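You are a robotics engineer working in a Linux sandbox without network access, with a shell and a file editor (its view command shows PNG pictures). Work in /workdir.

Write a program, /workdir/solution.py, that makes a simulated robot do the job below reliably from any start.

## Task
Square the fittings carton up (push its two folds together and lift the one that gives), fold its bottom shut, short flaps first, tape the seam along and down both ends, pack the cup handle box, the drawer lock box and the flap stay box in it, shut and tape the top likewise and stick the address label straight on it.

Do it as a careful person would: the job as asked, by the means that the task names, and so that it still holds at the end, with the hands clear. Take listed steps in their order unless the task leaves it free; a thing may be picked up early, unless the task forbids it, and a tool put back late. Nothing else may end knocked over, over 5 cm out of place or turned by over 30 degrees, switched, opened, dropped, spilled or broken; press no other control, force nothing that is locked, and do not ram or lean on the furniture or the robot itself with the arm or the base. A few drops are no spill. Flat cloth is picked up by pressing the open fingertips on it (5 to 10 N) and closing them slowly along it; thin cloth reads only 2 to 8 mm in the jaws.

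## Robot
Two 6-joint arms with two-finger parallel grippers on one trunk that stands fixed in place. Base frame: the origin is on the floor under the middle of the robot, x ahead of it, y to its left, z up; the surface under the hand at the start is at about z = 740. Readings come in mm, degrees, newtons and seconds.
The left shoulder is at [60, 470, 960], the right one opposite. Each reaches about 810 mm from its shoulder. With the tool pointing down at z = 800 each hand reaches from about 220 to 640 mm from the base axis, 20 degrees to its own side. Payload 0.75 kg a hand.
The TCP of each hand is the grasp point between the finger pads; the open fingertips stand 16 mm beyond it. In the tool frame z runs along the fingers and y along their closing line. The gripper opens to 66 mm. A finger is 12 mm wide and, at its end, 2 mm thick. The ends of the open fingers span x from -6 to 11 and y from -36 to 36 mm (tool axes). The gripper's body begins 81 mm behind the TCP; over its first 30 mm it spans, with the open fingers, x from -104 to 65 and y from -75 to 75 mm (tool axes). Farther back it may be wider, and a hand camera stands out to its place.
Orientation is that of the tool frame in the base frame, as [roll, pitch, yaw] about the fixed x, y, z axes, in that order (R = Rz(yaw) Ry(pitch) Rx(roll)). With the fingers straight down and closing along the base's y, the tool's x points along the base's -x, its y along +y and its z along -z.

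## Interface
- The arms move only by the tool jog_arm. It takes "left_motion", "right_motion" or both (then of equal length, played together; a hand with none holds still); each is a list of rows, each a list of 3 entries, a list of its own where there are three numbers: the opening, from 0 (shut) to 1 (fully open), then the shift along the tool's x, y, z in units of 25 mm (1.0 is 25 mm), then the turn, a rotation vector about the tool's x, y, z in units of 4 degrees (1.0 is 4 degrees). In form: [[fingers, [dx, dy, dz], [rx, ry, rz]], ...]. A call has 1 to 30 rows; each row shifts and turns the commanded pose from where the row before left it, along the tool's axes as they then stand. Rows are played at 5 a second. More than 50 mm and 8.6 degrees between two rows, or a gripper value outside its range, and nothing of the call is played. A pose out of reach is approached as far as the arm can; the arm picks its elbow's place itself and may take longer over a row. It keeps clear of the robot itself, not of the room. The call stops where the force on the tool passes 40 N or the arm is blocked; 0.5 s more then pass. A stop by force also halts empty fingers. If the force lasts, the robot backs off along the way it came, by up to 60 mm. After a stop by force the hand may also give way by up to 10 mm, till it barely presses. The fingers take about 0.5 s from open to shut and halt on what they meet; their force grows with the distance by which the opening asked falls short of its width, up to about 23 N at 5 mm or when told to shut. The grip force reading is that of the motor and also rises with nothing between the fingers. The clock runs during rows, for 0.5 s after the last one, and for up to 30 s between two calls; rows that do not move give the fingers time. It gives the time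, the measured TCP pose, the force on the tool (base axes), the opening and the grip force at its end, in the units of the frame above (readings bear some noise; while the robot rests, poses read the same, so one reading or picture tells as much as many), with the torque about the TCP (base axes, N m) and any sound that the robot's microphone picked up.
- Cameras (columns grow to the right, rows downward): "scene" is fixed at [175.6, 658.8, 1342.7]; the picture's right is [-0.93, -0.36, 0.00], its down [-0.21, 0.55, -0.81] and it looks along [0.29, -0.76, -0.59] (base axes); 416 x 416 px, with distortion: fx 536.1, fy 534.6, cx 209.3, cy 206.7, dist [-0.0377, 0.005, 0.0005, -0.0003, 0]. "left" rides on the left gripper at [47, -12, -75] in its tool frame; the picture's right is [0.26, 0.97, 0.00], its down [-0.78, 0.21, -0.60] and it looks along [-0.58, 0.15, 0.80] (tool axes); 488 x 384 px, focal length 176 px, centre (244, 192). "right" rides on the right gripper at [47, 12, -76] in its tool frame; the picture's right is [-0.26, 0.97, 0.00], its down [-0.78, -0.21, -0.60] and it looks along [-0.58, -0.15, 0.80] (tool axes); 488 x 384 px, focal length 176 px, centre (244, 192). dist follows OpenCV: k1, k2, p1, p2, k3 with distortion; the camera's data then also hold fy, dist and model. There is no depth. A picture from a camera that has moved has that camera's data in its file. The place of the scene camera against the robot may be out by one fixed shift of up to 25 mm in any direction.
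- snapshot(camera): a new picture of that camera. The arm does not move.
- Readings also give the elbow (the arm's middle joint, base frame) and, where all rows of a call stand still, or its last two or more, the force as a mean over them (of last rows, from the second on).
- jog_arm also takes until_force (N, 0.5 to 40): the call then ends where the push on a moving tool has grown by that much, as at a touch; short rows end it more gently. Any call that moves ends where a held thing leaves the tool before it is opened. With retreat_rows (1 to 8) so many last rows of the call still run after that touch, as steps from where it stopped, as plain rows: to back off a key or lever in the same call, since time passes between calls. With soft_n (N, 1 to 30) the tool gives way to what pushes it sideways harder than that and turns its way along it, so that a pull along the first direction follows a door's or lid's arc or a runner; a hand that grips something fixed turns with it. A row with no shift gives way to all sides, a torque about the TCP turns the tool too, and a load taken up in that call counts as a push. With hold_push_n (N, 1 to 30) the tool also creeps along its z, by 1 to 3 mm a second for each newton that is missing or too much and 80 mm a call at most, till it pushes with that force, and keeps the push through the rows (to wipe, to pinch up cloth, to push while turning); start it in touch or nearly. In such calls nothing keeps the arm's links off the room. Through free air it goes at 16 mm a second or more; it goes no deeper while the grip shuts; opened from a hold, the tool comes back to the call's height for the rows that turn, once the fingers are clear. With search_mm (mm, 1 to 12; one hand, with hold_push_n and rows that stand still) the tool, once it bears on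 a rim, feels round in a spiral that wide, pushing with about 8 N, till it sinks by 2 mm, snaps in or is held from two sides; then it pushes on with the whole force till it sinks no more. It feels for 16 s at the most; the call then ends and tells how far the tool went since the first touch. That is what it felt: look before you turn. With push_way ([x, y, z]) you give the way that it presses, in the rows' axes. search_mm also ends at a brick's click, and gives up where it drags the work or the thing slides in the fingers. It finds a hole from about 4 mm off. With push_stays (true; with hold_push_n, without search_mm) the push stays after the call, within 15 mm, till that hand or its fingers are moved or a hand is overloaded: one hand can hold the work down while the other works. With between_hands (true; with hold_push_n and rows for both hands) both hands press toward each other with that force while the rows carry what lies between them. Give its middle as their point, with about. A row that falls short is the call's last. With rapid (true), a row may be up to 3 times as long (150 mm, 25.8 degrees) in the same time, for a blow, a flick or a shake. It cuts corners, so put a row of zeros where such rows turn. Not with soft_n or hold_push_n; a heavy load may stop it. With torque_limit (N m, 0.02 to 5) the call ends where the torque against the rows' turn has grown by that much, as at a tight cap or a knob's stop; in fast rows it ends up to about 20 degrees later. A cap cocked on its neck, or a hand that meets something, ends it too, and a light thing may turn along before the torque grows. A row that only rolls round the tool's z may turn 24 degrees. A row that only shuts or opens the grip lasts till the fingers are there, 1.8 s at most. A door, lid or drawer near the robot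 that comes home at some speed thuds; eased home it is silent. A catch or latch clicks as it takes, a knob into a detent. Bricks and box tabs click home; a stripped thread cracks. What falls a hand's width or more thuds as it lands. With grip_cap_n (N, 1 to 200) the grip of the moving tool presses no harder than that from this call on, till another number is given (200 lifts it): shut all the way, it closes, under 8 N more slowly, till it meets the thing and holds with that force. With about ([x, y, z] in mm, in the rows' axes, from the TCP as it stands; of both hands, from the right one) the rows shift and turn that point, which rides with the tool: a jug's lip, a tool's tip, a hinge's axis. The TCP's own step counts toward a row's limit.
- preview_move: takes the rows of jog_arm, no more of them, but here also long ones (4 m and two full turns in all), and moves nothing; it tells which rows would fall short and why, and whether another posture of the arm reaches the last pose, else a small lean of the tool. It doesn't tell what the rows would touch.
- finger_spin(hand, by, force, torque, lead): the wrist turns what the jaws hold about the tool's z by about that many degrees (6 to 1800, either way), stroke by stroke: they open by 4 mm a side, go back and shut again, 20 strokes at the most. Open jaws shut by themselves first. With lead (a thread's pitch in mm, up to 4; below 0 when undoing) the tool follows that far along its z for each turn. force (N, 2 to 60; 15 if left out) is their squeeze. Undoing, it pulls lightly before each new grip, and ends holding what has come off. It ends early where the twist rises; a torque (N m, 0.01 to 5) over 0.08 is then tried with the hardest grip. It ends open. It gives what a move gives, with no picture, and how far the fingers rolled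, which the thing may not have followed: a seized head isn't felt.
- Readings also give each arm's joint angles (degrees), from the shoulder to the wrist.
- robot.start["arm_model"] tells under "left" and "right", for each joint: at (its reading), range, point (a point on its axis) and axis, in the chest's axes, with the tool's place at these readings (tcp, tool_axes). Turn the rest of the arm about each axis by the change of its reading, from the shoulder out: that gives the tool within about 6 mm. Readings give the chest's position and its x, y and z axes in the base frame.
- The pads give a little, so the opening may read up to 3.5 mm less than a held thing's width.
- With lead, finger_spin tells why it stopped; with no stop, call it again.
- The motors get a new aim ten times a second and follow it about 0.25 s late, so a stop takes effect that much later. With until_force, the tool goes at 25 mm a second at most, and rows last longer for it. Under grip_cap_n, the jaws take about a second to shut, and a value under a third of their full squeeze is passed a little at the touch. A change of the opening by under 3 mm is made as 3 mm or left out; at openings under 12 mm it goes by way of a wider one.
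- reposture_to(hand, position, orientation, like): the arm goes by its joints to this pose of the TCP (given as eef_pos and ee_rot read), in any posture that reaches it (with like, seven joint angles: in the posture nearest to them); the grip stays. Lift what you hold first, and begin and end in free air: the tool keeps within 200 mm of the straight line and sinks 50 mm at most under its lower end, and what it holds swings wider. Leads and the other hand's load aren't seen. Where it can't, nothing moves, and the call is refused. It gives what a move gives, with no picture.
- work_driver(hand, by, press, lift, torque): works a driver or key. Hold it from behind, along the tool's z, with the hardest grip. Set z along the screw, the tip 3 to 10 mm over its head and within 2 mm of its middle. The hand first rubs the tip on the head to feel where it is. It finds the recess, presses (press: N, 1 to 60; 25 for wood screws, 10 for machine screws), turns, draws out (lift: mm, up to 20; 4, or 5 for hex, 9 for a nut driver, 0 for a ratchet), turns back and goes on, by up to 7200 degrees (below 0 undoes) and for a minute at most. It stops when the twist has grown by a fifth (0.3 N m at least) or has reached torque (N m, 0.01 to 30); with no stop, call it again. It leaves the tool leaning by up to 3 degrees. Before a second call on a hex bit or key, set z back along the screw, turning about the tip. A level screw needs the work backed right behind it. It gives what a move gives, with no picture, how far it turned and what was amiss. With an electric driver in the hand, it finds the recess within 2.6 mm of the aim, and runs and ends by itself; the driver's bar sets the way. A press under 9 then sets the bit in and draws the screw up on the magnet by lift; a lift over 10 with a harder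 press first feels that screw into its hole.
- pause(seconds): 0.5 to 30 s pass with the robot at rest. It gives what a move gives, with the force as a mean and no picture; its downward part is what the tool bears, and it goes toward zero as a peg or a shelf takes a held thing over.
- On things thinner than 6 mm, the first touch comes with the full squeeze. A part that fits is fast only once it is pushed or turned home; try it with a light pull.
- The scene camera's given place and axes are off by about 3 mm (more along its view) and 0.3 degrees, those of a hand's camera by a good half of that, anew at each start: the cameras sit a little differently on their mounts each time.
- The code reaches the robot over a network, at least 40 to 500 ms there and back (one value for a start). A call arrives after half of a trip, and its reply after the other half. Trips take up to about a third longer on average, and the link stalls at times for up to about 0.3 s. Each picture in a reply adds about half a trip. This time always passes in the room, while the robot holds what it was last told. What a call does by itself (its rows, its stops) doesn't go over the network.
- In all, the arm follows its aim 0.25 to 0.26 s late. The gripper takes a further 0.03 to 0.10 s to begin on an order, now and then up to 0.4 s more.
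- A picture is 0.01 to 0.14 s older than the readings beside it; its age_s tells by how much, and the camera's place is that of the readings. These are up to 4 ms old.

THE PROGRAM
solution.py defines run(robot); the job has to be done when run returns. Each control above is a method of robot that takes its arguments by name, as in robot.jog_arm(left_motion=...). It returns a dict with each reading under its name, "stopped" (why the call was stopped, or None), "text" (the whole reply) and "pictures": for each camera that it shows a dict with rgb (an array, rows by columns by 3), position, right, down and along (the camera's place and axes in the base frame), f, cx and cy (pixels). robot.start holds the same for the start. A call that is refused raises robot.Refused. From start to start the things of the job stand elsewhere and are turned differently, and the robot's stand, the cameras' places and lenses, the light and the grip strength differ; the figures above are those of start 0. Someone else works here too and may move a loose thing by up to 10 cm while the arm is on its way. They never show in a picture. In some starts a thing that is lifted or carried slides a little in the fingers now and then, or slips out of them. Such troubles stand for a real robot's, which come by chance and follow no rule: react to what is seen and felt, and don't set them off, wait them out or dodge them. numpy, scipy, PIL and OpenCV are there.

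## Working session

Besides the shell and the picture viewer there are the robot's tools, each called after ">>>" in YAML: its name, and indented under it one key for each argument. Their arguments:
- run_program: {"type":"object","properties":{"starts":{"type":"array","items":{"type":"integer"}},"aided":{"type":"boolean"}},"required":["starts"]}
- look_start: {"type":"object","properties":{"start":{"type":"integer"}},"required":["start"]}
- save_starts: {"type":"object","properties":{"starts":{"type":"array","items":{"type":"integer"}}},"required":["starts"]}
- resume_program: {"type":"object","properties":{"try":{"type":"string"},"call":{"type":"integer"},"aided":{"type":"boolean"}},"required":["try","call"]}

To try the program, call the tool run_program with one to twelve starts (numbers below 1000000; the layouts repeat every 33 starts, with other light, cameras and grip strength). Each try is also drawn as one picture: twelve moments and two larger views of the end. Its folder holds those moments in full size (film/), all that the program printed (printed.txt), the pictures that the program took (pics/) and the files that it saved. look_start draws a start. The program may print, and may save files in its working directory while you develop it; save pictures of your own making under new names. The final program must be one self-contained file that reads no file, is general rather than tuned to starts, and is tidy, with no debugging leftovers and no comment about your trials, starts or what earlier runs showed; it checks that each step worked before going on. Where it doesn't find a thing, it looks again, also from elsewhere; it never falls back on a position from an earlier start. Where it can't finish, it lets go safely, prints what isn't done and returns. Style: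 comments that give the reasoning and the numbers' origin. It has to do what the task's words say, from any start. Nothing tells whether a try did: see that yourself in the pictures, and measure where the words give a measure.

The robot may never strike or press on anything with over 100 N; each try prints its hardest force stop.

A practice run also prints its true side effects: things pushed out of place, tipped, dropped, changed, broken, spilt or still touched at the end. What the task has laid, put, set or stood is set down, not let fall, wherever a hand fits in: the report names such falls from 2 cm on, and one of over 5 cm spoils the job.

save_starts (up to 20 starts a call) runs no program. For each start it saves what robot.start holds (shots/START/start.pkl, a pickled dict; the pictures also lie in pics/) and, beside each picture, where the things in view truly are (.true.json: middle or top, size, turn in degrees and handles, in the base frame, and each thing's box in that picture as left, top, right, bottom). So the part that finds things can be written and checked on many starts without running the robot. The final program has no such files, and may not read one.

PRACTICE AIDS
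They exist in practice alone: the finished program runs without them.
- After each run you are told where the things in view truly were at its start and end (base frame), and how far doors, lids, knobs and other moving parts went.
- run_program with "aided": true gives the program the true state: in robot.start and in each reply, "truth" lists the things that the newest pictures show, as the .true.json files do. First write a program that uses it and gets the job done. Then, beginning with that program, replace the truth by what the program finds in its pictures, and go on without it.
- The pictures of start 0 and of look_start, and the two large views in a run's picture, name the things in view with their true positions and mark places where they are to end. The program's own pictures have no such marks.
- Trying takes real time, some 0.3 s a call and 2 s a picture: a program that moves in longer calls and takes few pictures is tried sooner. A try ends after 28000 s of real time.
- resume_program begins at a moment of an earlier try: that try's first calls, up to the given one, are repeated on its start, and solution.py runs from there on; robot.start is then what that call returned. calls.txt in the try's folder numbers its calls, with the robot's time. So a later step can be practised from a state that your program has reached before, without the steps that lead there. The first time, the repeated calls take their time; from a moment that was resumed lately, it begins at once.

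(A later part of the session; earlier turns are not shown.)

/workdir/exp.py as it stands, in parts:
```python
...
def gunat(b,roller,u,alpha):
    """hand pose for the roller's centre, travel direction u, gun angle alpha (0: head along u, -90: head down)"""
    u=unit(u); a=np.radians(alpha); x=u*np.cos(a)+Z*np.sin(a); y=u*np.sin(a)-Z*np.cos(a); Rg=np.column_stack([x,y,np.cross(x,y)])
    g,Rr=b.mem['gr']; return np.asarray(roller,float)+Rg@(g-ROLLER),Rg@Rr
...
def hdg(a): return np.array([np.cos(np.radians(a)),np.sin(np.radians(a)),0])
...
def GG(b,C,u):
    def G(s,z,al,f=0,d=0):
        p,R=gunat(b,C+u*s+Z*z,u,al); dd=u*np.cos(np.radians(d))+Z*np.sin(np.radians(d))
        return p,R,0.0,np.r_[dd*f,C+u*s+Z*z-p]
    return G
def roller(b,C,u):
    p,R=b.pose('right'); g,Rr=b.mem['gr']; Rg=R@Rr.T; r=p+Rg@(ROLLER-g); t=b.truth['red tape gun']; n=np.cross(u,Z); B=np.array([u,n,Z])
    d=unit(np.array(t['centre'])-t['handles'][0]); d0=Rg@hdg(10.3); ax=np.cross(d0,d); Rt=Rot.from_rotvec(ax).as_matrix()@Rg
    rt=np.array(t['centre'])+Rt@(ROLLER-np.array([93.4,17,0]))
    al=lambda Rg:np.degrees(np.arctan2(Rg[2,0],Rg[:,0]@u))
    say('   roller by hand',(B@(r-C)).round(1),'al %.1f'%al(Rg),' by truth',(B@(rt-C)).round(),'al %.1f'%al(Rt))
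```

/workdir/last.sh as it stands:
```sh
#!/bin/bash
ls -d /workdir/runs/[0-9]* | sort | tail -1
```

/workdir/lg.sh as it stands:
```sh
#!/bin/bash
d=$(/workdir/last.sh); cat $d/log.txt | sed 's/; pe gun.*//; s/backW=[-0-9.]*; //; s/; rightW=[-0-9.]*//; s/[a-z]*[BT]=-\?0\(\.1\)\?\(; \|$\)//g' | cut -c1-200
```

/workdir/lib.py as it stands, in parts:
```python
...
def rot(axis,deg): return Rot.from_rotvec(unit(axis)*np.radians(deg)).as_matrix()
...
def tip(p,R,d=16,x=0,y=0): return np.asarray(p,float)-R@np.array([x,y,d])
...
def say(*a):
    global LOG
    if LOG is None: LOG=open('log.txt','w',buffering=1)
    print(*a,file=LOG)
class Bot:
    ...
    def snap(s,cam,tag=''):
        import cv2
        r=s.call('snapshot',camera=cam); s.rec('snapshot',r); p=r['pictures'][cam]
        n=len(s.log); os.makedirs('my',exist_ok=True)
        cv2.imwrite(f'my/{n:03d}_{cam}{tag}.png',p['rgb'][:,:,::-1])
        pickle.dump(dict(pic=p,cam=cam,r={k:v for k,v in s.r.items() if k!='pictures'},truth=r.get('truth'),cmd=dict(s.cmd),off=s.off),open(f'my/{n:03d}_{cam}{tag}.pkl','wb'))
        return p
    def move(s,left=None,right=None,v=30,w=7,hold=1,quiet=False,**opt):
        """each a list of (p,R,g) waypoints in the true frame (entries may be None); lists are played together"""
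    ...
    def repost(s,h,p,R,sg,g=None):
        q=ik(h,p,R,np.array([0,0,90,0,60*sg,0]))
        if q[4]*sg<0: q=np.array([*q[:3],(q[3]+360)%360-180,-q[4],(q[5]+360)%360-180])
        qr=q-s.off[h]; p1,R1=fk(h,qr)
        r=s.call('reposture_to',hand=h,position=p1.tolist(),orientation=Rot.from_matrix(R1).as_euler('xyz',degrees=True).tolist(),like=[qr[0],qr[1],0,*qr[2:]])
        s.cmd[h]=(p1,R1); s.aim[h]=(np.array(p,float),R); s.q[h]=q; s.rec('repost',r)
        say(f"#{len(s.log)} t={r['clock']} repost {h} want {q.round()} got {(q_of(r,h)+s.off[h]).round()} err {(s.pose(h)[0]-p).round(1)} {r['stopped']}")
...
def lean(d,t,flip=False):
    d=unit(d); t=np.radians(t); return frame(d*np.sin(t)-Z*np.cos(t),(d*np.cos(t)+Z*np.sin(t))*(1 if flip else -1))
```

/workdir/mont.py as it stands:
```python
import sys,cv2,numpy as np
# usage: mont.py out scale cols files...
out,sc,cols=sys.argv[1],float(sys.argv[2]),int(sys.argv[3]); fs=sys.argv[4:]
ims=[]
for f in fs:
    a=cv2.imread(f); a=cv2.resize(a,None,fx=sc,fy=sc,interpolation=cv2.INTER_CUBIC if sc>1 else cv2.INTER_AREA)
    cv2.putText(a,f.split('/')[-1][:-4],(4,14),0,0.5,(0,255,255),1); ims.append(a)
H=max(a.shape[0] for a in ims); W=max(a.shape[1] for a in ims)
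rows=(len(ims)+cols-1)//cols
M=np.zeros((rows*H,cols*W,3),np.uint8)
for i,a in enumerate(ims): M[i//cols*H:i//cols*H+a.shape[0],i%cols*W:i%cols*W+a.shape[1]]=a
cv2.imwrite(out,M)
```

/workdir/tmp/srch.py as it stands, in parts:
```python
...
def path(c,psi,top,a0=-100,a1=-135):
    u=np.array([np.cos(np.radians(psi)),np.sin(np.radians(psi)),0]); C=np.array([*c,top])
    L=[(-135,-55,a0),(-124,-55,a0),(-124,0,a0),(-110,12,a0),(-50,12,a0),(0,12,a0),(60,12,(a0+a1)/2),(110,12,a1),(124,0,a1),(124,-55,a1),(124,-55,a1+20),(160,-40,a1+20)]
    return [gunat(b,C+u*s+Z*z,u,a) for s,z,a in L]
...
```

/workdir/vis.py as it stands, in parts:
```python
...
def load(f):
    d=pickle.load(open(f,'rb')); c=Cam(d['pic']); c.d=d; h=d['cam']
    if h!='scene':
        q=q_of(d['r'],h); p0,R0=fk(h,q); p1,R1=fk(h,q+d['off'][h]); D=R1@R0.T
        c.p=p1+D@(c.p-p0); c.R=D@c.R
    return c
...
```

View /workdir/tmp/m.png

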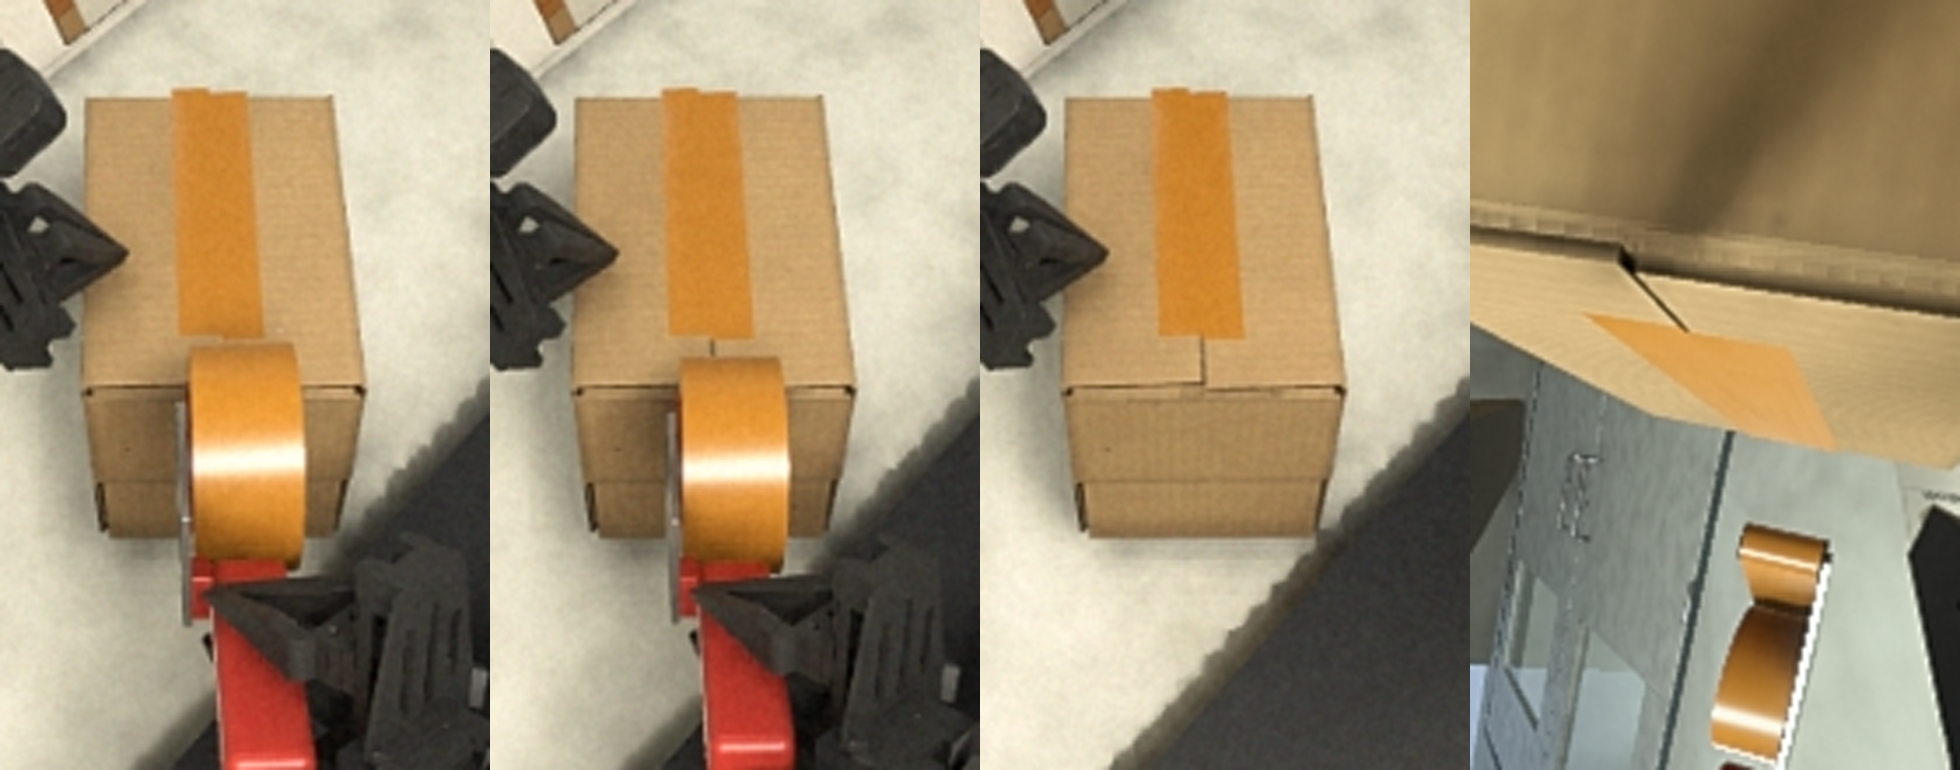

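```bash
cd /workdir && d=$(./last.sh); python3 -c "
import cv2
a=cv2.imread('$d/film.png'); print(a.shape)
"; ls runs/035*/my runs/036*/my; cat runs/035*/log.txt | cut -c1-170
```

```text
(1000, 1280, 3)
runs/035_start27/my:
126_scene.pkl
126_scene.png
128_scene.pkl
128_scene.png
130_scene.pkl
130_scene.png
131_left.pkl
131_left.png
132_right.pkl
132_right.png
134_left.pkl
134_left.png
135_scene.pkl
135_scene.png

runs/036_start27/my:
138_left.pkl
138_left.png
141_left.pkl
141_left.png
143_left.pkl
143_left.png
144_scene.pkl
144_scene.png
149_scene.pkl
149_scene.png
150_left.pkl
150_left.png
152_scene.pkl
152_scene.png
153_left.pkl
153_left.png
[ 349. -116.  911.] 133.0
#122 t=288.3 l [287. -50. 998.] err [ 0.7 -2.  -3.4] a0.1 F [-2.  4. -1.] o 65.9
#123 t=291.1 l [287. -50. 936.] err [-1.1 -1.5 -0.1] a0.6 F [-4.  7. 25.] o 65.1
   truth: carton [ 291. -171.  866.] yaw -47.0 tilt 90; backB=90.3; backW=91.4; frontB=90.3; leftB=90; leftT=-0; leftW=88.5; rightB=90; rightT=-0; rightW=88.5; pe gun [ 4
#124 t=292.5 r [ 468. -234. 1072.] err [ 0.7 -0.5 -2.7] a0.2 F [ 4.  2. -4.] o 21.8
#125 t=294.4 r [ 461. -226. 1072.] err [ 0.5 -0.3 -0.4] a0.6 F [ 6. -1. -3.] o 21.8
   truth: carton [ 291. -171.  866.] yaw -47.0 tilt 90; backB=90.3; backW=91.5; frontB=90.3; leftB=90; leftT=-0; leftW=88.5; rightB=90; rightT=-0; rightW=88.5; pe gun [ 4
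   gun [469.0, -247.0, 1010.0] slip h [-1.8  2.3  1.1] out 0.3 in 0.5
   {'heard': 'rip'}
#127 t=298.5 r [ 453. -217. 1139.] err [ 0.5 -1.9 -5.8] a1.3 F [ 1. -1. -4.] o 21.8
   truth: carton [ 291. -171.  866.] yaw -47.0 tilt 90; backB=90.3; backW=91.5; frontB=90.3; leftB=90; leftT=-0; leftW=88.5; rightB=90; rightT=-0; rightW=88.5; pe gun [ 4
   gun [460.0, -240.0, 1071.0] slip h [-1.1  3.2  2.3] out -0.7 in 0.0
   {'heard': 'rip, rip'}
#129 t=301.8 r [ 390. -150. 1139.] err [ 0.7 -1.8 -5.6] a1.5 F [2. 2. 3.] o 21.8
   truth: carton [ 291. -171.  866.] yaw -47.0 tilt 90; backB=90.3; backW=91.5; frontB=90.3; leftB=90; leftT=-0; leftW=88.5; rightB=90; rightT=-0; rightW=88.5; pe gun [ 3
   gun [398.0, -174.0, 1072.0] slip h [-2.9  3.8  2.8] out -0.6 in -0.3
#133 t=305.5 l [ 253.  -13. 1023.] err [ 0.  -1.5 -0.9] a0.2 F [ 1. -5. -0.] o 65.9
   truth: carton [ 291. -171.  866.] yaw -47.0 tilt 90; backB=90.3; backW=91.5; frontB=90.3; leftB=90; leftT=-0; leftW=88.5; pe gun [ 398. -174. 1072.] yaw -44.0 tilt 90
```

View /workdir/runs/039_start27/film.png

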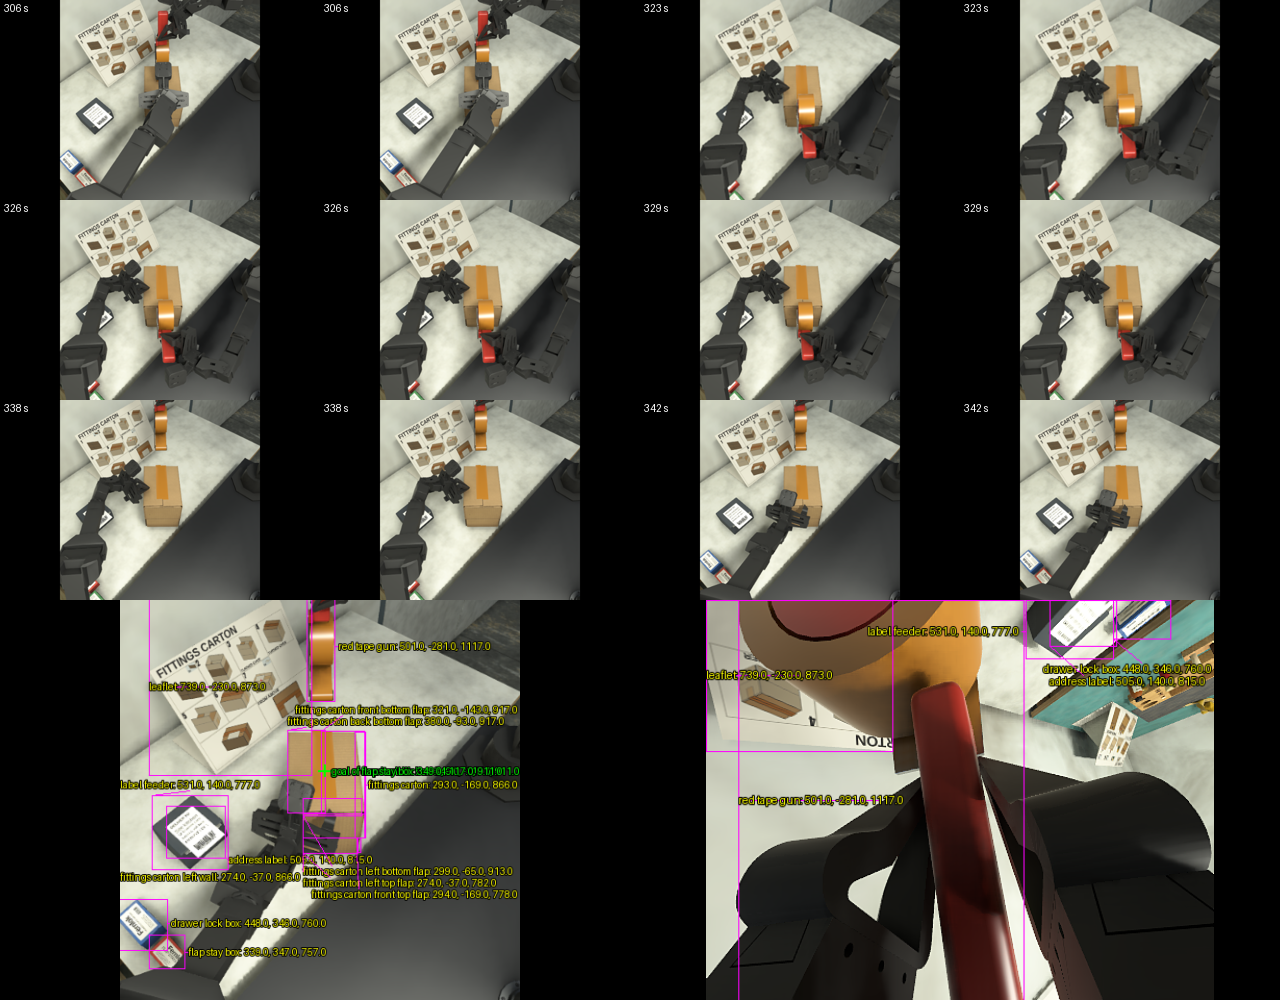

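```bash
cd /workdir && cat > solution.py <<'E'
import sys; sys.path.insert(0,'/workdir')
from exp import *
def run(robot):
    b=Bot(robot,'036',138)
    c,psi=np.array([349,-117]),133; u=hdg(psi); n=hdg(psi-90); C=np.array([c[0],c[1],920.5]); G=GG(b,C,u); A=-150
    def st(): b.snap('left'); roller(b,C,u)
    b.move(right=[G(30,12,-115,8,-90)],v=8,w=3); st()
    b.move(right=[G(60,12,-135,8,-90)],v=8,w=3); st()
    b.move(right=[G(80,12,A,8,-90)],v=8,w=3); st()
    b.move(right=[G(100,12,A,8,-90)],v=5,w=3); st()
    b.move(right=[G(122,10,A,6,-90)],v=4); st()
    b.move(right=[G(124,-8,A,9,180)],v=4); st()
    b.move(right=[G(124,-35,A,9,180)],v=5); st()
    b.move(right=[G(124,-58,A,9,180)],v=5); st()
    for al in (-140,-132,-124,-116,-110,-104):
        r=b.move(right=G(124,-58,al,7,180),v=5,w=3); roller(b,C,u)
        if 'snap' in r.get('heard',''): break
    b.move(right=[G(150,-58,al),G(160,50,-100),G(-170,50,-90)]); b.snap('scene')
E
python3 dry.py 27 036 138
```

```text
dry lines 29
```

>>> resume_program:
  try: "runs/036_start27"
  call: 138
  aided: true

```text
start 27: the program ran to its end; ended at 341 s after 20 calls; force stops 0; side effects: fittings carton back bottom is still touched; carton gun is still touched; picture: runs/040_start27/film.png
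truly, at the start (base frame, mm): fittings carton middle [380.0, -155.0, 742.0], turned -90.0 degrees; cup handle box middle [277.0, 168.0, 761.0], turned 119.0 degrees; fittings carton inside top [335.0, -155.0, 818.0], turned -90.0 degrees; drawer lock box middle [398.0, 225.0, 760.0], turned -78.0 degrees; flap stay box middle [404.0, 70.0, 757.0], turned -167.0 degrees; address label middle [505.0, 140.0, 815.0], turned -90.0 degrees; fittings carton back wall middle [380.0, -305.0, 751.0], turned to 178.0 degrees (shut 90.0, open 0.0); fittings carton back bottom flap middle [291.0, -305.0, 751.0], turned to 0.0 degrees (shut 90.0, open 0.0); fittings carton left wall middle [380.0, -120.0, 748.0], turned to 2.0 degrees (shut 90.0, open 0.0); fittings carton front bottom flap middle [291.0, -155.0, 742.0], turned to 0.0 degrees (shut 90.0, open 0.0); fittings carton left bottom flap middle [295.0, -120.0, 748.0], turned to 0.0 degrees (shut 90.0, open 0.0); fittings carton back top flap middle [469.0, -305.0, 751.0], turned to 0.0 degrees (shut 90.0, open 0.0); fittings carton front top flap middle [469.0, -155.0, 742.0], turned to 0.0 degrees (shut 90.0, open 0.0); fittings carton left top flap middle [465.0, -120.0, 748.0], turned to 0.0 degrees (shut 90.0, open 0.0); label feeder middle [531.0, 140.0, 777.0], turned -90.0 degrees; leaflet middle [739.0, -230.0, 873.0], turned -90.0 degrees
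truly, at the end (base frame, mm): fittings carton middle [293.0, -169.0, 866.0], turned -47.0 degrees; cup handle box middle [252.0, 399.0, 761.0], turned 90.0 degrees; fittings carton inside top [349.0, -117.0, 911.0], turned -47.0 degrees; flap stay box middle [339.0, 347.0, 757.0], turned -180.0 degrees; address label middle [505.0, 140.0, 815.0], turned -90.0 degrees; fittings carton back bottom flap middle [380.0, -93.0, 917.0], turned to 90.3 degrees (shut 90.0, open 0.0); fittings carton back wall middle [408.0, -67.0, 866.0], turned to 91.5 degrees (shut 90.0, open 0.0); fittings carton left bottom flap middle [299.0, -65.0, 913.0], turned to 90.0 degrees (shut 90.0, open 0.0); red tape gun middle [501.0, -279.0, 1115.0], turned 78.0 degrees; fittings carton front bottom flap middle [321.0, -143.0, 917.0], turned to 90.2 degrees (shut 90.0, open 0.0); fittings carton left wall middle [274.0, -37.0, 866.0], turned to 88.5 degrees (shut 90.0, open 0.0); fittings carton back top flap middle [408.0, -67.0, 778.0], turned to 0.4 degrees (shut 90.0, open 0.0); fittings carton left top flap middle [274.0, -37.0, 781.0], turned to -0.0 degrees (shut 90.0, open 0.0); fittings carton front top flap middle [294.0, -169.0, 778.0], turned to 1.8 degrees (shut 90.0, open 0.0); label feeder middle [531.0, 140.0, 777.0], turned -90.0 degrees; leaflet middle [739.0, -230.0, 873.0], turned -90.0 degrees
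truly, parts that move: fittings carton back wall turns from 90 (shut) to 0 (open) degrees: 178 at the start, 91.5 to 178 on the way, 91.5 at the end; fittings carton back bottom flap turns from 90 (shut) to 0 (open) degrees: 0 at the start, 0 to 90.3 on the way, 90.3 at the end; fittings carton left wall turns from 90 (shut) to 0 (open) degrees: 2 at the start, 2 to 88.5 on the way, 88.5 at the end; fittings carton front bottom flap turns from 90 (shut) to 0 (open) degrees: 0 at the start, 0 to 90.3 on the way, 90.2 at the end; fittings carton left bottom flap turns from 90 (shut) to 0 (open) degrees: 0 at the start, 0 to 90 on the way, 90 at the end; fittings carton back top flap turns from 90 (shut) to 0 (open) degrees: 0 at the start, -1 to 0.4 on the way, 0.4 at the end; fittings carton front top flap turns from 90 (shut) to 0 (open) degrees: 0 at the start, 0 to 1.8 on the way, 1.8 at the end; fittings carton left top flap turns from 90 (shut) to 0 (open) degrees: 0 at the start, 0 to 0 on the way, -0 at the end
```

```bash
cd /workdir && ./lg.sh; d=$(./last.sh); python3 mont.py tmp/m.png 0.8 5 $d/my/*.png
```

```text
   {'heard': 'rip, rip'}
#139 t=315.2 r [ 294.  -48. 1133.] err [ 0.  -0.9 -7.3] a1.4 F [ 1. -3. -1.] o 21.8
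   roller by hand [25.1 -2.3  6. ] al -116.2  by truth [23. -4. 10.] al -115.7
   {'heard': 'rip, rip'}
#141 t=318.8 r [ 229.   22. 1101.] err [ 0.7  1.3 -8.1] a1.2 F [ 1. -3. -1.] o 21.8
   roller by hand [57.1  1.3  6.3] al -136.1  by truth [54. -2. 11.] al -135.9
   {'heard': 'rip'}
#143 t=321.4 r [ 189.   65. 1064.] err [ 2.1  1.5 -9.2] a1.2 F [ 2. -6. -1.] o 21.8
   roller by hand [77.4  2.2  5.8] al -151.1  by truth [75. -0. 12.] al -151.4
   {'heard': 'rip'}
#145 t=323.3 r [ 175.   80. 1064.] err [ 2.9  2.  -9.5] a1.2 F [ 2. -6.  0.] o 21.8
   roller by hand [97.5  2.9  5. ] al -150.9  by truth [95. -0. 11.] al -151.2
#147 t=325.4 r [ 160.   96. 1062.] err [  0.9   2.9 -13.8] a2.4 F [ 1. -4. -4.] o 21.8
   roller by hand [126.6   3.1  -7.5] al -148.7  by truth [128.  -2.  -5.] al -147.4
   {'heard': 'rip'}
#149 t=327.3 r [ 159.   97. 1044.] err [ 7.1 -0.7 -9.6] a1.7 F [-4.  5. -2.] o 21.8
   roller by hand [116.1   2.5 -14.4] al -151.2  by truth [122.  -3. -17.] al -148.0
   {'heard': 'rip'}
#151 t=329.4 r [ 159.   97. 1017.] err [ 8.1 -0.9 -6.2] a1.9 F [-3.  4. -1.] o 22.2
   roller by hand [114.1   3.7 -36.4] al -151.7  by truth [122.  -1. -42.] al -147.4
#153 t=331.3 r [159.  97. 994.] err [ 8.8 -2.  -5.3] a2.0 F [-3.  4. -2.] o 22.2
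   roller by hand [112.9   3.2 -58.5] al -151.7  by truth [122.  -3. -64.] al -147.4
#155 t=333.7 r [ 176.   79. 1020.] err [ 9.2 -2.5 -9.9] a2.6 F [-2.  9. -4.] o 22.6
   roller by hand [109.5   2.5 -61.9] al -142.4  by truth [122.   0. -68.] al -137.2
   {'heard': 'snap'}
#156 t=335.7 r [ 192.   62. 1038.] err [ 7.1 -2.7 -7.5] a2.6 F [-2.  9. -3.] o 22.6
   roller by hand [109.7   1.5 -60.3] al -134.5  by truth [123.  -3. -65.] al -129.1
#157 t=340.5 r [ 492. -260. 1177.] err [-0.7 -2.1  2.5] a0.3 F [-4. -2. -6.] o 21.8
```

View /workdir/tmp/m.png

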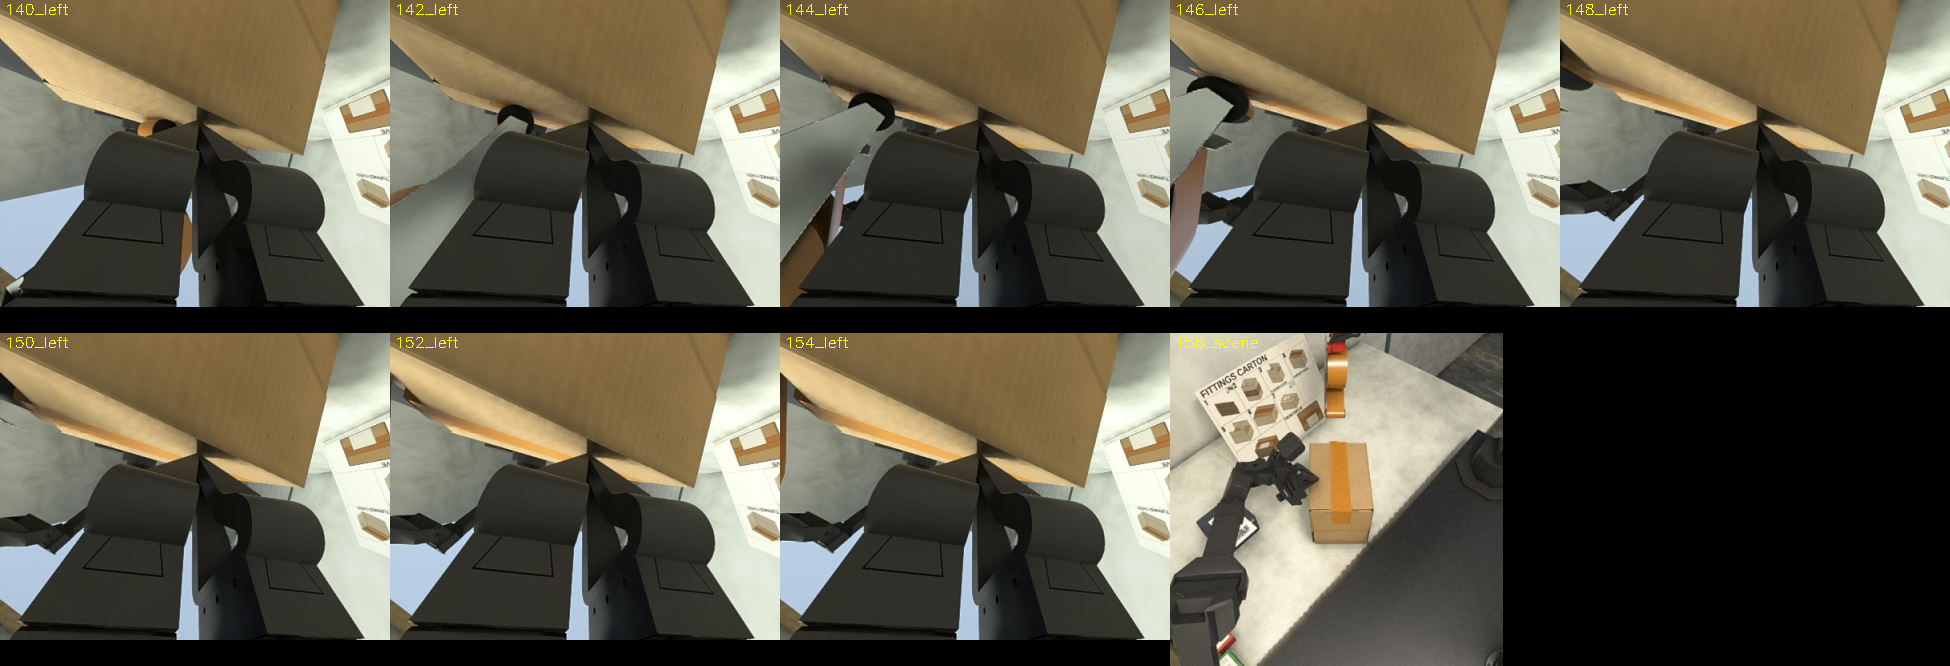

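```bash
cd /workdir
ls runs/034_start27; cat runs/034_start27/solution.py 2>/dev/null | head -30; cat runs/034_start27/log.txt | cut -c1-150
```

```text
calls.txt
film
film.png
log.pkl
log.txt
my
pics
printed.txt
solution.py
import sys; sys.path.insert(0,'/workdir')
from exp import *
def run(robot):
    b=Bot(robot,'033',100)
    c,psi=cstate(b,(355,-115,911,135)); u=hdg(psi); n=hdg(psi-90); say(c,psi); C=np.array([c[0],c[1],920.5])
    b.move(right=(np.array([350,-500,1000.]),lean(X,0),1.0))
    drag_gun(b,(315,-599),10,(400,-620),10); b.snap('right'); say(b.truth['red tape gun'])
    grab_gun2(b,H=np.array([400,-620,769.])); gun2(b,'right')
    b.move(right=[gunat(b,[480,-540,790],hdg(330),-80),gunat(b,[440,-480,800],hdg(30),-90),gunat(b,[450,-400,830],hdg(90),-90),gunat(b,C-u*170-Z*55,u,-90)],w=6); b.trim(); gun2(b,'scene'); b.snap('right'); b.snap('left')
    say(b.q)
[ 349. -116.  911.] 133.0
#101 t=250.9 r [ 350. -500. 1000.] err [ 0.2  2.6 -1.4] a0.7 F [-2.  1. -2.] o 65.9
#102 t=253.3 r [ 349. -593.  814.] err [ 0.1  4.7 -0.2] a0.7 F [1. 0. 1.] o 65.9
#103 t=254.9 r [ 349. -593.  764.] err [-0.2  0.1 -0.1] a0.2 F [ 1. -0.  0.] o 65.9
#104 t=256.9 r [ 349. -593.  764.] err [-1.4  0.4 -1.2] a0.2 F [0. 0. 2.] o 21.8
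#105 t=259.2 r [ 434. -614.  765.] err [-1.6 -0.8 -1.7] a0.4 F [-4.  1.  0.] o 21.8
#106 t=260.6 r [ 434. -614.  764.] err [-0.6 -0.6 -1.1] a0.3 F [-2.  1.  1.] o 65.9
#107 t=262.2 r [ 434. -614.  884.] err [-0.6 -0.9 -1.5] a0.2 F [-0.  1. -2.] o 65.9
{'name': 'red tape gun', 'centre': [489.0, -587.0, 769.0], 'size': [307.0, 125.0, 58.0], 'yaw': 10.0, 'tilt': 0, 'foot_top_z': [740.0, 798.0], 'handle
#109 t=263.3 r [ 430. -615.  912.] err [-0.4 -0.7 -2.7] a0.3 F [ 1.  0. -1.] o 65.9
#110 t=266.1 repost right want [-24.  14. 112.  18.  38. 134.] got [-24.  14. 112.  18.  38. 133.] err [-0.7  1.4 -2.1] None
#111 t=267.9 r [ 430. -615.  797.] err [-2.4  1.9 -4.1] a0.9 F [-0.  0.  1.] o 65.9
#112 t=269.7 r [ 430. -615.  762.] err [-0.5 -0.6  0.1] a0.3 F [-1.  1.  2.] o 65.9
#113 t=271.7 r [ 430. -615.  762.] err [-0.1 -0.9 -0. ] a0.3 F [-2.  1.  3.] o 21.8
#114 t=276.1 r [ 556. -593.  942.] err [-1.6 -0.2 -7.3] a0.9 F [-6.  1. -5.] o 21.8
#115 t=277.2 r [ 506. -601.  972.] err [-1.7 -1.5 -9.8] a1.5 F [ 7. -1. -3.] o 21.8
   gun [543.0, -579.0, 911.0] slip h [0.7 0.4 4.6] out 0.3 in -0.1
#118 t=286.7 r [ 492. -259. 1072.] err [ -3.6   0.1 -12.4] a1.8 F [-3. -0. -6.] o 21.8
   gun [494.0, -280.0, 997.0] slip h [-1.7  3.2  0.5] out 0.5 in -0.9
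{'left': array([ 74.81,   9.7 ,  91.82, -25.2 ,  44.76,  40.48]), 'right': array([ 19.17,  -1.48, 100.78,  25.71,  41.19, -37.26])}
```

```bash
cd /workdir
python3 - <<'E'
import json,glob,numpy as np
for s in range(33):
    T={}
    for f in glob.glob(f'shots/{s}/pics/*.true.json'):
        for t in json.load(open(f))['things']: T[t['name']]=t
    def g(n):
        t=T.get(n)
        return '%4d %4d %4d'%(t['centre'][0],t['centre'][1],t['yaw']) if t else '   -    -    -'
    print('%2d'%s,'|'.join(g(n) for n in('fittings carton','cup handle box','drawer lock box','flap stay box','label feeder','leaflet','red tape gun')))
    if s==27: print({k:v.get('size') for k,v in T.items()}); print(T['fittings carton inside'])
E
```

```text
 0  453 -187  -86| 332  166 -127| 278   15  169| 446   18  -38| 581   90  -90|   -    -    -|   -    -    -
 1    -    -    -| 330  188  -53| 445   65   69| 261   13   85|   -    -    -|   -    -    -|   -    -    -
 2  302 -195  -97| 366  113   74| 261   54 -120| 244  220  -93|   -    -    -|   -    -    -|   -    -    -
 3    -    -    -| 366  132 -150| 298    8  -26| 419  -15   17| 526  109  -82| 753 -315  -92| 429 -599   -7
 4  434 -210  -94| 322   28  -75| 415  233  179| 530   33  -15|   -    -    -|   -    -    -|   -    -    -
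 5  405 -193  -90| 393  197   21| 341   -8  105| 228   40  -82| 476   20  -95| 689 -204  -91|   -    -    -
 6  346  -68  -73| 344  364 -178| 455  175  102| 314  217  -29| 612  270  -91|   -    -    -|   -    -    -
 7  380 -205  -90| 323    0  -30| 388  201   68| 501  -35  116| 531   90  -90|   -    -    -|   -    -    -
 8  465 -109  -81| 361  233  177| 307   97  126| 446  141  -24| 575  183  -91|   -    -    -|   -    -    -
 9    -    -    -| 390   71   95| 340  -53 -121| 460  -72 -169| 594  127  -75|   -    -    -|   -    -    -
10    -    -    -| 440  275 -164| 477  159  131| 598  137  -45|   -    -    -|   -    -    -|   -    -    -
11  279  -34  -72| 418  203   33| 281  166 -178| 491   68  -40| 569  201  -86| 704 -101  -98|   -    -    -
12    -    -    -| 552  265  -11| 323  107  178| 452   38   87| 661   81 -114|   -    -    -|   -    -    -
13  480 -105  -90| 368  249  -23| 342   81  -48| 510   95    3| 631  190  -90|   -    -    -|   -    -    -
14    -    -    -| 414  154  162| 328   -3  177| 482   -8  162| 647   57  -98| 777 -344  -98| 457 -590   10
15  568 -291  -86| 284   47  -84| 524  -33  -27| 406 -111 -167| 473   94  -98|   -    -    -| 416 -633   21
16  338 -170  -72| 438  147   25| 401   29  -88| 557  -61 -155| 624   91  -76|   -    -    -| 427 -588   14
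17  469 -212  -84| 355   75  -61| 402  218   18| 406  -50  -16| 490   79  -77|   -    -    -|   -    -    -
18  387 -243  -75| 370  116  -81| 334   -8  155| 490  -24 -139|   -    -    -|   -    -    -|   -    -    -
19    -    -    -| 286   41  112| 401    3  -12| 524   20 -176|   -    -    -| 727 -219  -86| 513 -568   14
20  503 -171  -96| 374   92   55| 340  -79    1| 566  229  -92| 534   94  -87|   -    -    -| 499 -525   12
21  461 -251  -87| 518  -74  162| 328  165   32| 279  -36    8| 541   51  -87|   -    -    -|   -    -    -
22  368 -184  -86| 527  257   59| 317   35   43| 353  280   11| 486   52  -91|   -    -    -|   -    -    -
23  341 -246  -68| 330   28  111| 354  205  135| 526  -57  -97| 491  111  -79|   -    -    -|   -    -    -
24    -    -    -| 293  301 -135| 265  155  146| 395  104  -84| 534  141  -95| 635 -175  -88| 472 -522   13
25  487 -102  -98| 355  371   85| 350  166   48| 506   83   -3| 724  192  -90|   -    -    -|   -    -    -
26  442 -171 -101| 363  191  -86| 253   61  -75| 379   70 -146| 498  212 -110| 709 -117  -83|   -    -    -
27  380 -155  -90| 277  168  119| 398  225  -78| 404   70 -167| 531  140  -90| 739 -230  -90|   -    -    -
{'fittings carton': [220.0, 101.0, 4.0], 'cup handle box': [100.0, 55.0, 42.0], 'fittings carton inside': [208.0, 138.0], 'drawer lock box': [85.0, 52.0, 40.0], 'flap stay box': [90.0, 45.0, 35.0], 'address label': [76.0, 114.0, 0.0], 'fittings carton back wall': None, 'fittings carton back bottom flap': None, 'fittings carton left wall': None, 'fittings carton front bottom flap': None, 'fittings carton left bottom flap': None, 'fittings carton back top flap': None, 'fittings carton front top flap': None, 'fittings carton left top flap': None, 'label feeder': [120.0, 118.0, 75.0], 'leaflet': [420.0, 193.0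, 265.0]}
{'name': 'fittings carton inside', 'top': [335.0, -155.0, 818.0], 'size': [208.0, 138.0], 'yaw': -90.0}
28  340 -164  -72| 301  233  107| 361    8  176| 536  -19 -111| 491  163  -92|   -    -    -|   -    -    -
29    -    -    -| 353  236   88| 356   62 -110| 569    4  168| 648  172  -72|   -    -    -|   -    -    -
30  380 -155  -90| 278  141 -115| 369  248 -100| 473   21  179| 531  140  -90|   -    -    -|   -    -    -
31  400 -307 -113| 276   46   -3| 336  155  129| 472 -101  -30| 511   59  -64|   -    -    -|   -    -    -
32  408 -115  -73| 443  323  175| 297   88  -71| 397   94  -91| 534  190  -61|   -    -    -|   -    -    -
```

```bash
cd /workdir && cat >> exp.py <<'E'
def put_gun(b,H=np.array([400,-620,769.]),yaw=10):
    hd=hdg(yaw); side=np.cross(Z,hd); g,Rr=b.mem['gr']; Rg=np.column_stack([hd,side,Z]); G=H+Rg@g; R=Rg@Rr
    P=H+hd*248; P[2]=740; sw=lambda an,dz=0:(P+rot(side,an)@(G-P)+Z*dz,rot(side,an)@R)
    b.move(right=[gunat(b,[450,-400,900],hdg(90),-90),gunat(b,[440,-480,800],hdg(30),-90),gunat(b,[480,-540,790],hdg(330),-80),(sw(60,30)[0]-hd*50,sw(60)[1])],w=6)
    b.move(right=[sw(60,20)]+[sw(an,4) for an in (60,50,40,30,20,10)]+[sw(0,1)],v=15,w=4); b.move(right=sw(0,0)+(1.0,),hold=3)
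    b.move(right=[(G+Z*35,R),(G+Z*110+hd*40,lean(hd,20,True))])
    b.repost('right',G+Z*150,lean(hd,0),1)
E
cat > solution.py <<'E'
import sys; sys.path.insert(0,'/workdir')
from exp import *
def run(robot):
    b=Bot(robot,'040',158)
    c,psi=np.array([349,-117]),133; u=hdg(psi); n=hdg(psi-90); C=np.array([c[0],c[1],920.5])
    b.move(left=(b.aim['left'][0]+[0,60,80],None))
    put_gun(b); b.snap('right'); say(b.truth['red tape gun'])
    R=lean(u,35)
    b.move(right=[(np.array([450,-400,1000.]),lean(Y,10)),(tip(C-u*190+Z*10,R),R)]); b.snap('right')
    R=lean(u,60); b.move(right=[(tip(C-u*160-Z*20,R),R)]); b.snap('right')
E
python3 dry.py 27 040 158
```

```text
dry lines 9
```

>>> resume_program:
  try: "runs/040_start27"
  call: 158
  aided: true

```text
start 27: the program ran to its end; ended at 371 s after 13 calls; force stops 0; side effects: none; picture: runs/041_start27/film.png
truly, at the start (base frame, mm): fittings carton middle [380.0, -155.0, 742.0], turned -90.0 degrees; cup handle box middle [277.0, 168.0, 761.0], turned 119.0 degrees; fittings carton inside top [335.0, -155.0, 818.0], turned -90.0 degrees; drawer lock box middle [398.0, 225.0, 760.0], turned -78.0 degrees; flap stay box middle [404.0, 70.0, 757.0], turned -167.0 degrees; address label middle [505.0, 140.0, 815.0], turned -90.0 degrees; fittings carton back wall middle [380.0, -305.0, 751.0], turned to 178.0 degrees (shut 90.0, open 0.0); fittings carton back bottom flap middle [291.0, -305.0, 751.0], turned to 0.0 degrees (shut 90.0, open 0.0); fittings carton left wall middle [380.0, -120.0, 748.0], turned to 2.0 degrees (shut 90.0, open 0.0); fittings carton front bottom flap middle [291.0, -155.0, 742.0], turned to 0.0 degrees (shut 90.0, open 0.0); fittings carton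 left bottom flap middle [295.0, -120.0, 748.0], turned to 0.0 degrees (shut 90.0, open 0.0); fittings carton back top flap middle [469.0, -305.0, 751.0], turned to 0.0 degrees (shut 90.0, open 0.0); fittings carton front top flap middle [469.0, -155.0, 742.0], turned to 0.0 degrees (shut 90.0, open 0.0); fittings carton left top flap middle [465.0, -120.0, 748.0], turned to 0.0 degrees (shut 90.0, open 0.0); label feeder middle [531.0, 140.0, 777.0], turned -90.0 degrees; leaflet middle [739.0, -230.0, 873.0], turned -90.0 degrees
truly, at the end (base frame, mm): fittings carton middle [293.0, -169.0, 866.0], turned -47.0 degrees; cup handle box middle [252.0, 399.0, 761.0], turned 90.0 degrees; fittings carton inside top [349.0, -117.0, 911.0], turned -47.0 degrees; drawer lock box middle [448.0, 346.0, 760.0], turned 1.0 degrees; flap stay box middle [339.0, 347.0, 757.0], turned -180.0 degrees; address label middle [505.0, 140.0, 815.0], turned -90.0 degrees; fittings carton right wall middle [427.0, -200.0, 866.0], turned to 88.5 degrees (shut 90.0, open 0.0); fittings carton right bottom flap middle [401.0, -171.0, 913.0], turned to 90.0 degrees (shut 90.0, open 0.0); fittings carton right top flap middle [427.0, -200.0, 782.0], turned to -0.0 degrees (shut 90.0, open 0.0); fittings carton back bottom flap middle [380.0, -93.0, 917.0], turned to 90.3 degrees (shut 90.0, open 0.0); fittings carton left bottom flap middle [299.0, -65.0, 913.0], turned to 90.0 degrees (shut 90.0, open 0.0); fittings carton back wall middle [408.0, -67.0, 866.0], turned to 91.5 degrees (shut 90.0, open 0.0); fittings carton front bottom flap middle [321.0, -143.0, 917.0], turned to 90.2 degrees (shut 90.0, open 0.0); fittings carton left wall middle [274.0, -37.0, 866.0], turned to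 88.5 degrees (shut 90.0, open 0.0); fittings carton back top flap middle [408.0, -67.0, 778.0], turned to 0.4 degrees (shut 90.0, open 0.0); fittings carton front top flap middle [294.0, -169.0, 778.0], turned to 1.8 degrees (shut 90.0, open 0.0)
truly, parts that move: fittings carton back wall turns from 90 (shut) to 0 (open) degrees: 178 at the start, 91.5 to 178 on the way, 91.5 at the end; fittings carton back bottom flap turns from 90 (shut) to 0 (open) degrees: 0 at the start, 0 to 90.3 on the way, 90.3 at the end; fittings carton left wall turns from 90 (shut) to 0 (open) degrees: 2 at the start, 2 to 88.5 on the way, 88.5 at the end; fittings carton front bottom flap turns from 90 (shut) to 0 (open) degrees: 0 at the start, 0 to 90.3 on the way, 90.2 at the end; fittings carton left bottom flap turns from 90 (shut) to 0 (open) degrees: 0 at the start, 0 to 90 on the way, 90 at the end; fittings carton back top flap turns from 90 (shut) to 0 (open) degrees: 0 at the start, 0 to 0.4 on the way, 0.4 at the end; fittings carton front top flap turns from 90 (shut) to 0 (open) degrees: 0 at the start, 0 to 1.8 on the way, 1.8 at the end; fittings carton left top flap turns from 90 (shut) to 0 (open) degrees: 0 at the start, 0 to 0 on the way, -0 at the end
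```

```bash
cd /workdir && ./lg.sh; d=$(./last.sh); python3 mont.py tmp/m.png 1.2 3 $d/my/*.png
```

```text
#159 t=342.2 l [ 378.    6. 1014.] err [ 1.9  0.9 -0.8] a0.5 F [ 4. -3.  0.] o 0.0
  STOP stopped in row 9 (right hand): the held thing left the tool; the commanded pose is now the measured one
#162 t=352.7 r [ 506. -601.  970.] err [1.9 1.4 0.1] a0.3 F [-5.  0. -1.] o 0.0
#163 t=358.2 r [ 429. -615.  763.] err [4.5 3.9 1.7] a0.7 F [ 1. -1.  2.] o 0.0
#164 t=359.6 r [ 429. -615.  762.] err [4.  4.  1.3] a0.8 F [ 0. -0.  1.] o 65.9
#165 t=361.6 r [ 469. -608.  872.] err [1.7 2.4 1.2] a0.2 F [-1.  1. -1.] o 65.9
#166 t=364.5 repost right want [-21.  13. 102.   0.  65. -31.] got [-21.  14. 103.  -0.  65. -31.] err [ -4.8   1.4 -10.7] None
{'name': 'red tape gun', 'centre': [533.0, -473.0, 767.0], 'size': [307.0, 125.0, 58.0], 'yaw': 168.0, 'tilt': 176, 'foot_top_z': [727.0, 808.0], 'handles': [[621.0, -509.0, 761.0]]}
#168 t=369.4 r [ 485. -263.  944.] err [-1.6 -0.7 -7.8] a1.0 F [-3. -1. -1.] o 65.9
#170 t=371.1 r [ 468. -244.  908.] err [-1.3 -0.4 -7.2] a1.2 F [-3. -0.  1.] o 65.9
```

View /workdir/tmp/m.png

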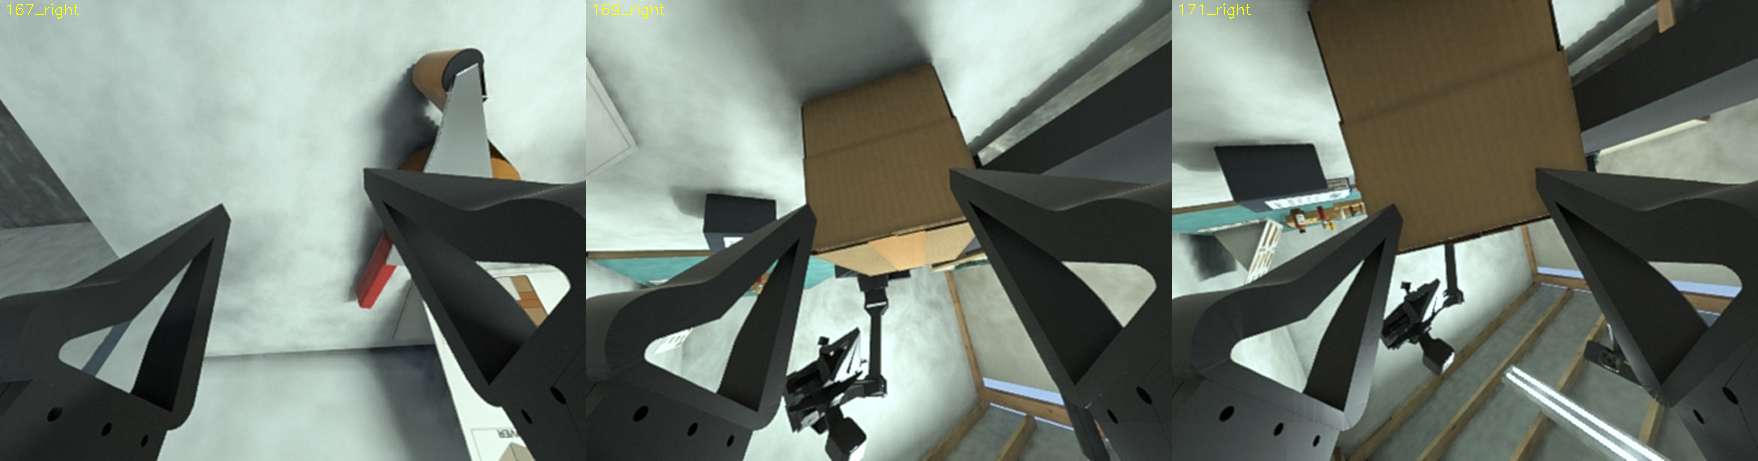

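```bash
cd /workdir && python3 - <<'E'
import pickle
L=pickle.load(open('runs/041_start27/log.pkl','rb'))
for i in (156,159,160,161):
    r=L[i]['r']; print(i+1,r['clock'],r['right_eef_pos'],r['right_ee_rot'],r['right_wrist_force'],r['right_torque'],r['right_opening'],r['right_gripper_force'],r.get('heard'),r['stopped'])
    print([ (t['centre'],t['handles'],t['tilt']) for t in r['truth'] if 'gun' in t['name']])
print(L[160]['r']['text'])
E
tail -14 runs/041_start27/calls.txt | head -6; ls runs/041_start27/film; cat runs/041_start27/printed.txt | head
```

```text
157 340.5 [493.4, -259.9, 1176.8] [-177.0, 44.9, -135.9] [-4.2, -1.9, -6.2] [0.05, -0.06, -0.05] 21.8 33.0 None None
[([501.0, -280.0, 1115.0], [[487.0, -273.0, 1209.0]], 93)]
160 344.9 [460.2, -428.5, 1113.0] [-178.6, 47.4, -178.5] [0.0, 0.0, 0.5] [0.02, 0.05, -0.02] 0.0 24.8 None stopped in row 9 (right hand): the held thing left the tool; the commanded pose is now the measured one
[([533.0, -473.0, 767.0], [[621.0, -509.0, 761.0]], 176)]
161 351.5 [494.0, -583.5, 973.2] [172.0, 20.3, 17.5] [-4.1, 0.0, -0.1] [0.0, -0.08, 0.0] 0.0 24.9 None None
[([533.0, -473.0, 767.0], [[621.0, -509.0, 761.0]], 176)]
162 352.7 [512.5, -600.4, 968.6] [176.4, 15.2, 9.3] [-4.9, 0.2, -1.2] [-0.02, -0.06, 0.05] 0.0 25.0 None None
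[([533.0, -473.0, 767.0], [[621.0, -509.0, 761.0]], 176)]
clock: 351.5
left_eef_pos: [375.8, 3.6, 1005.4]
left_ee_rot: [176.1, 52.8, 65.7]
left_wrist_force: [0.2, -1.4, 0.6]
left_torque: [-0.01, 0.02, -0.03]
left_opening: 0.0
left_gripper_force: 25.6
left_joint angles: [40.6, 28.2, 0.0, 75.3, 55.0, 65.1, -91.3]
left_elbow: [207.1, 343.1, 1196.0]
right_eef_pos: [494.0, -583.5, 973.2]
right_ee_rot: [172.0, 20.3, 17.5]
right_wrist_force: [-4.1, 0.0, -0.1]
right_torque: [0.0, -0.08, 0.0]
right_opening: 0.0
right_gripper_force: 24.9
right_joint angles: [-7.7, 29.0, 0.0, 67.7, -15.9, 98.2, 153.1]
right_elbow: [255.9, -497.2, 1194.1]
right joints allow a turn about the tool's z of: [20.0, -320.0]
chest position: [0.0, 0.0, 959.9]
chest axes: [[1.0, 0.0, 0.0], [0.0, 1.0, 0.0], [0.0, 0.0, 1.0]]
158 340.6 s snapshot
159 342.2 s jog_arm
160 344.9 s jog_arm
161 351.5 s jog_arm
162 352.7 s jog_arm
163 358.2 s jog_arm
00_306s.png
01_306s.png
02_323s.png
03_323s.png
04_340s.png
05_340s.png
06_341s.png
07_341s.png
08_360s.png
09_360s.png
10_371s.png
11_371s.png
```

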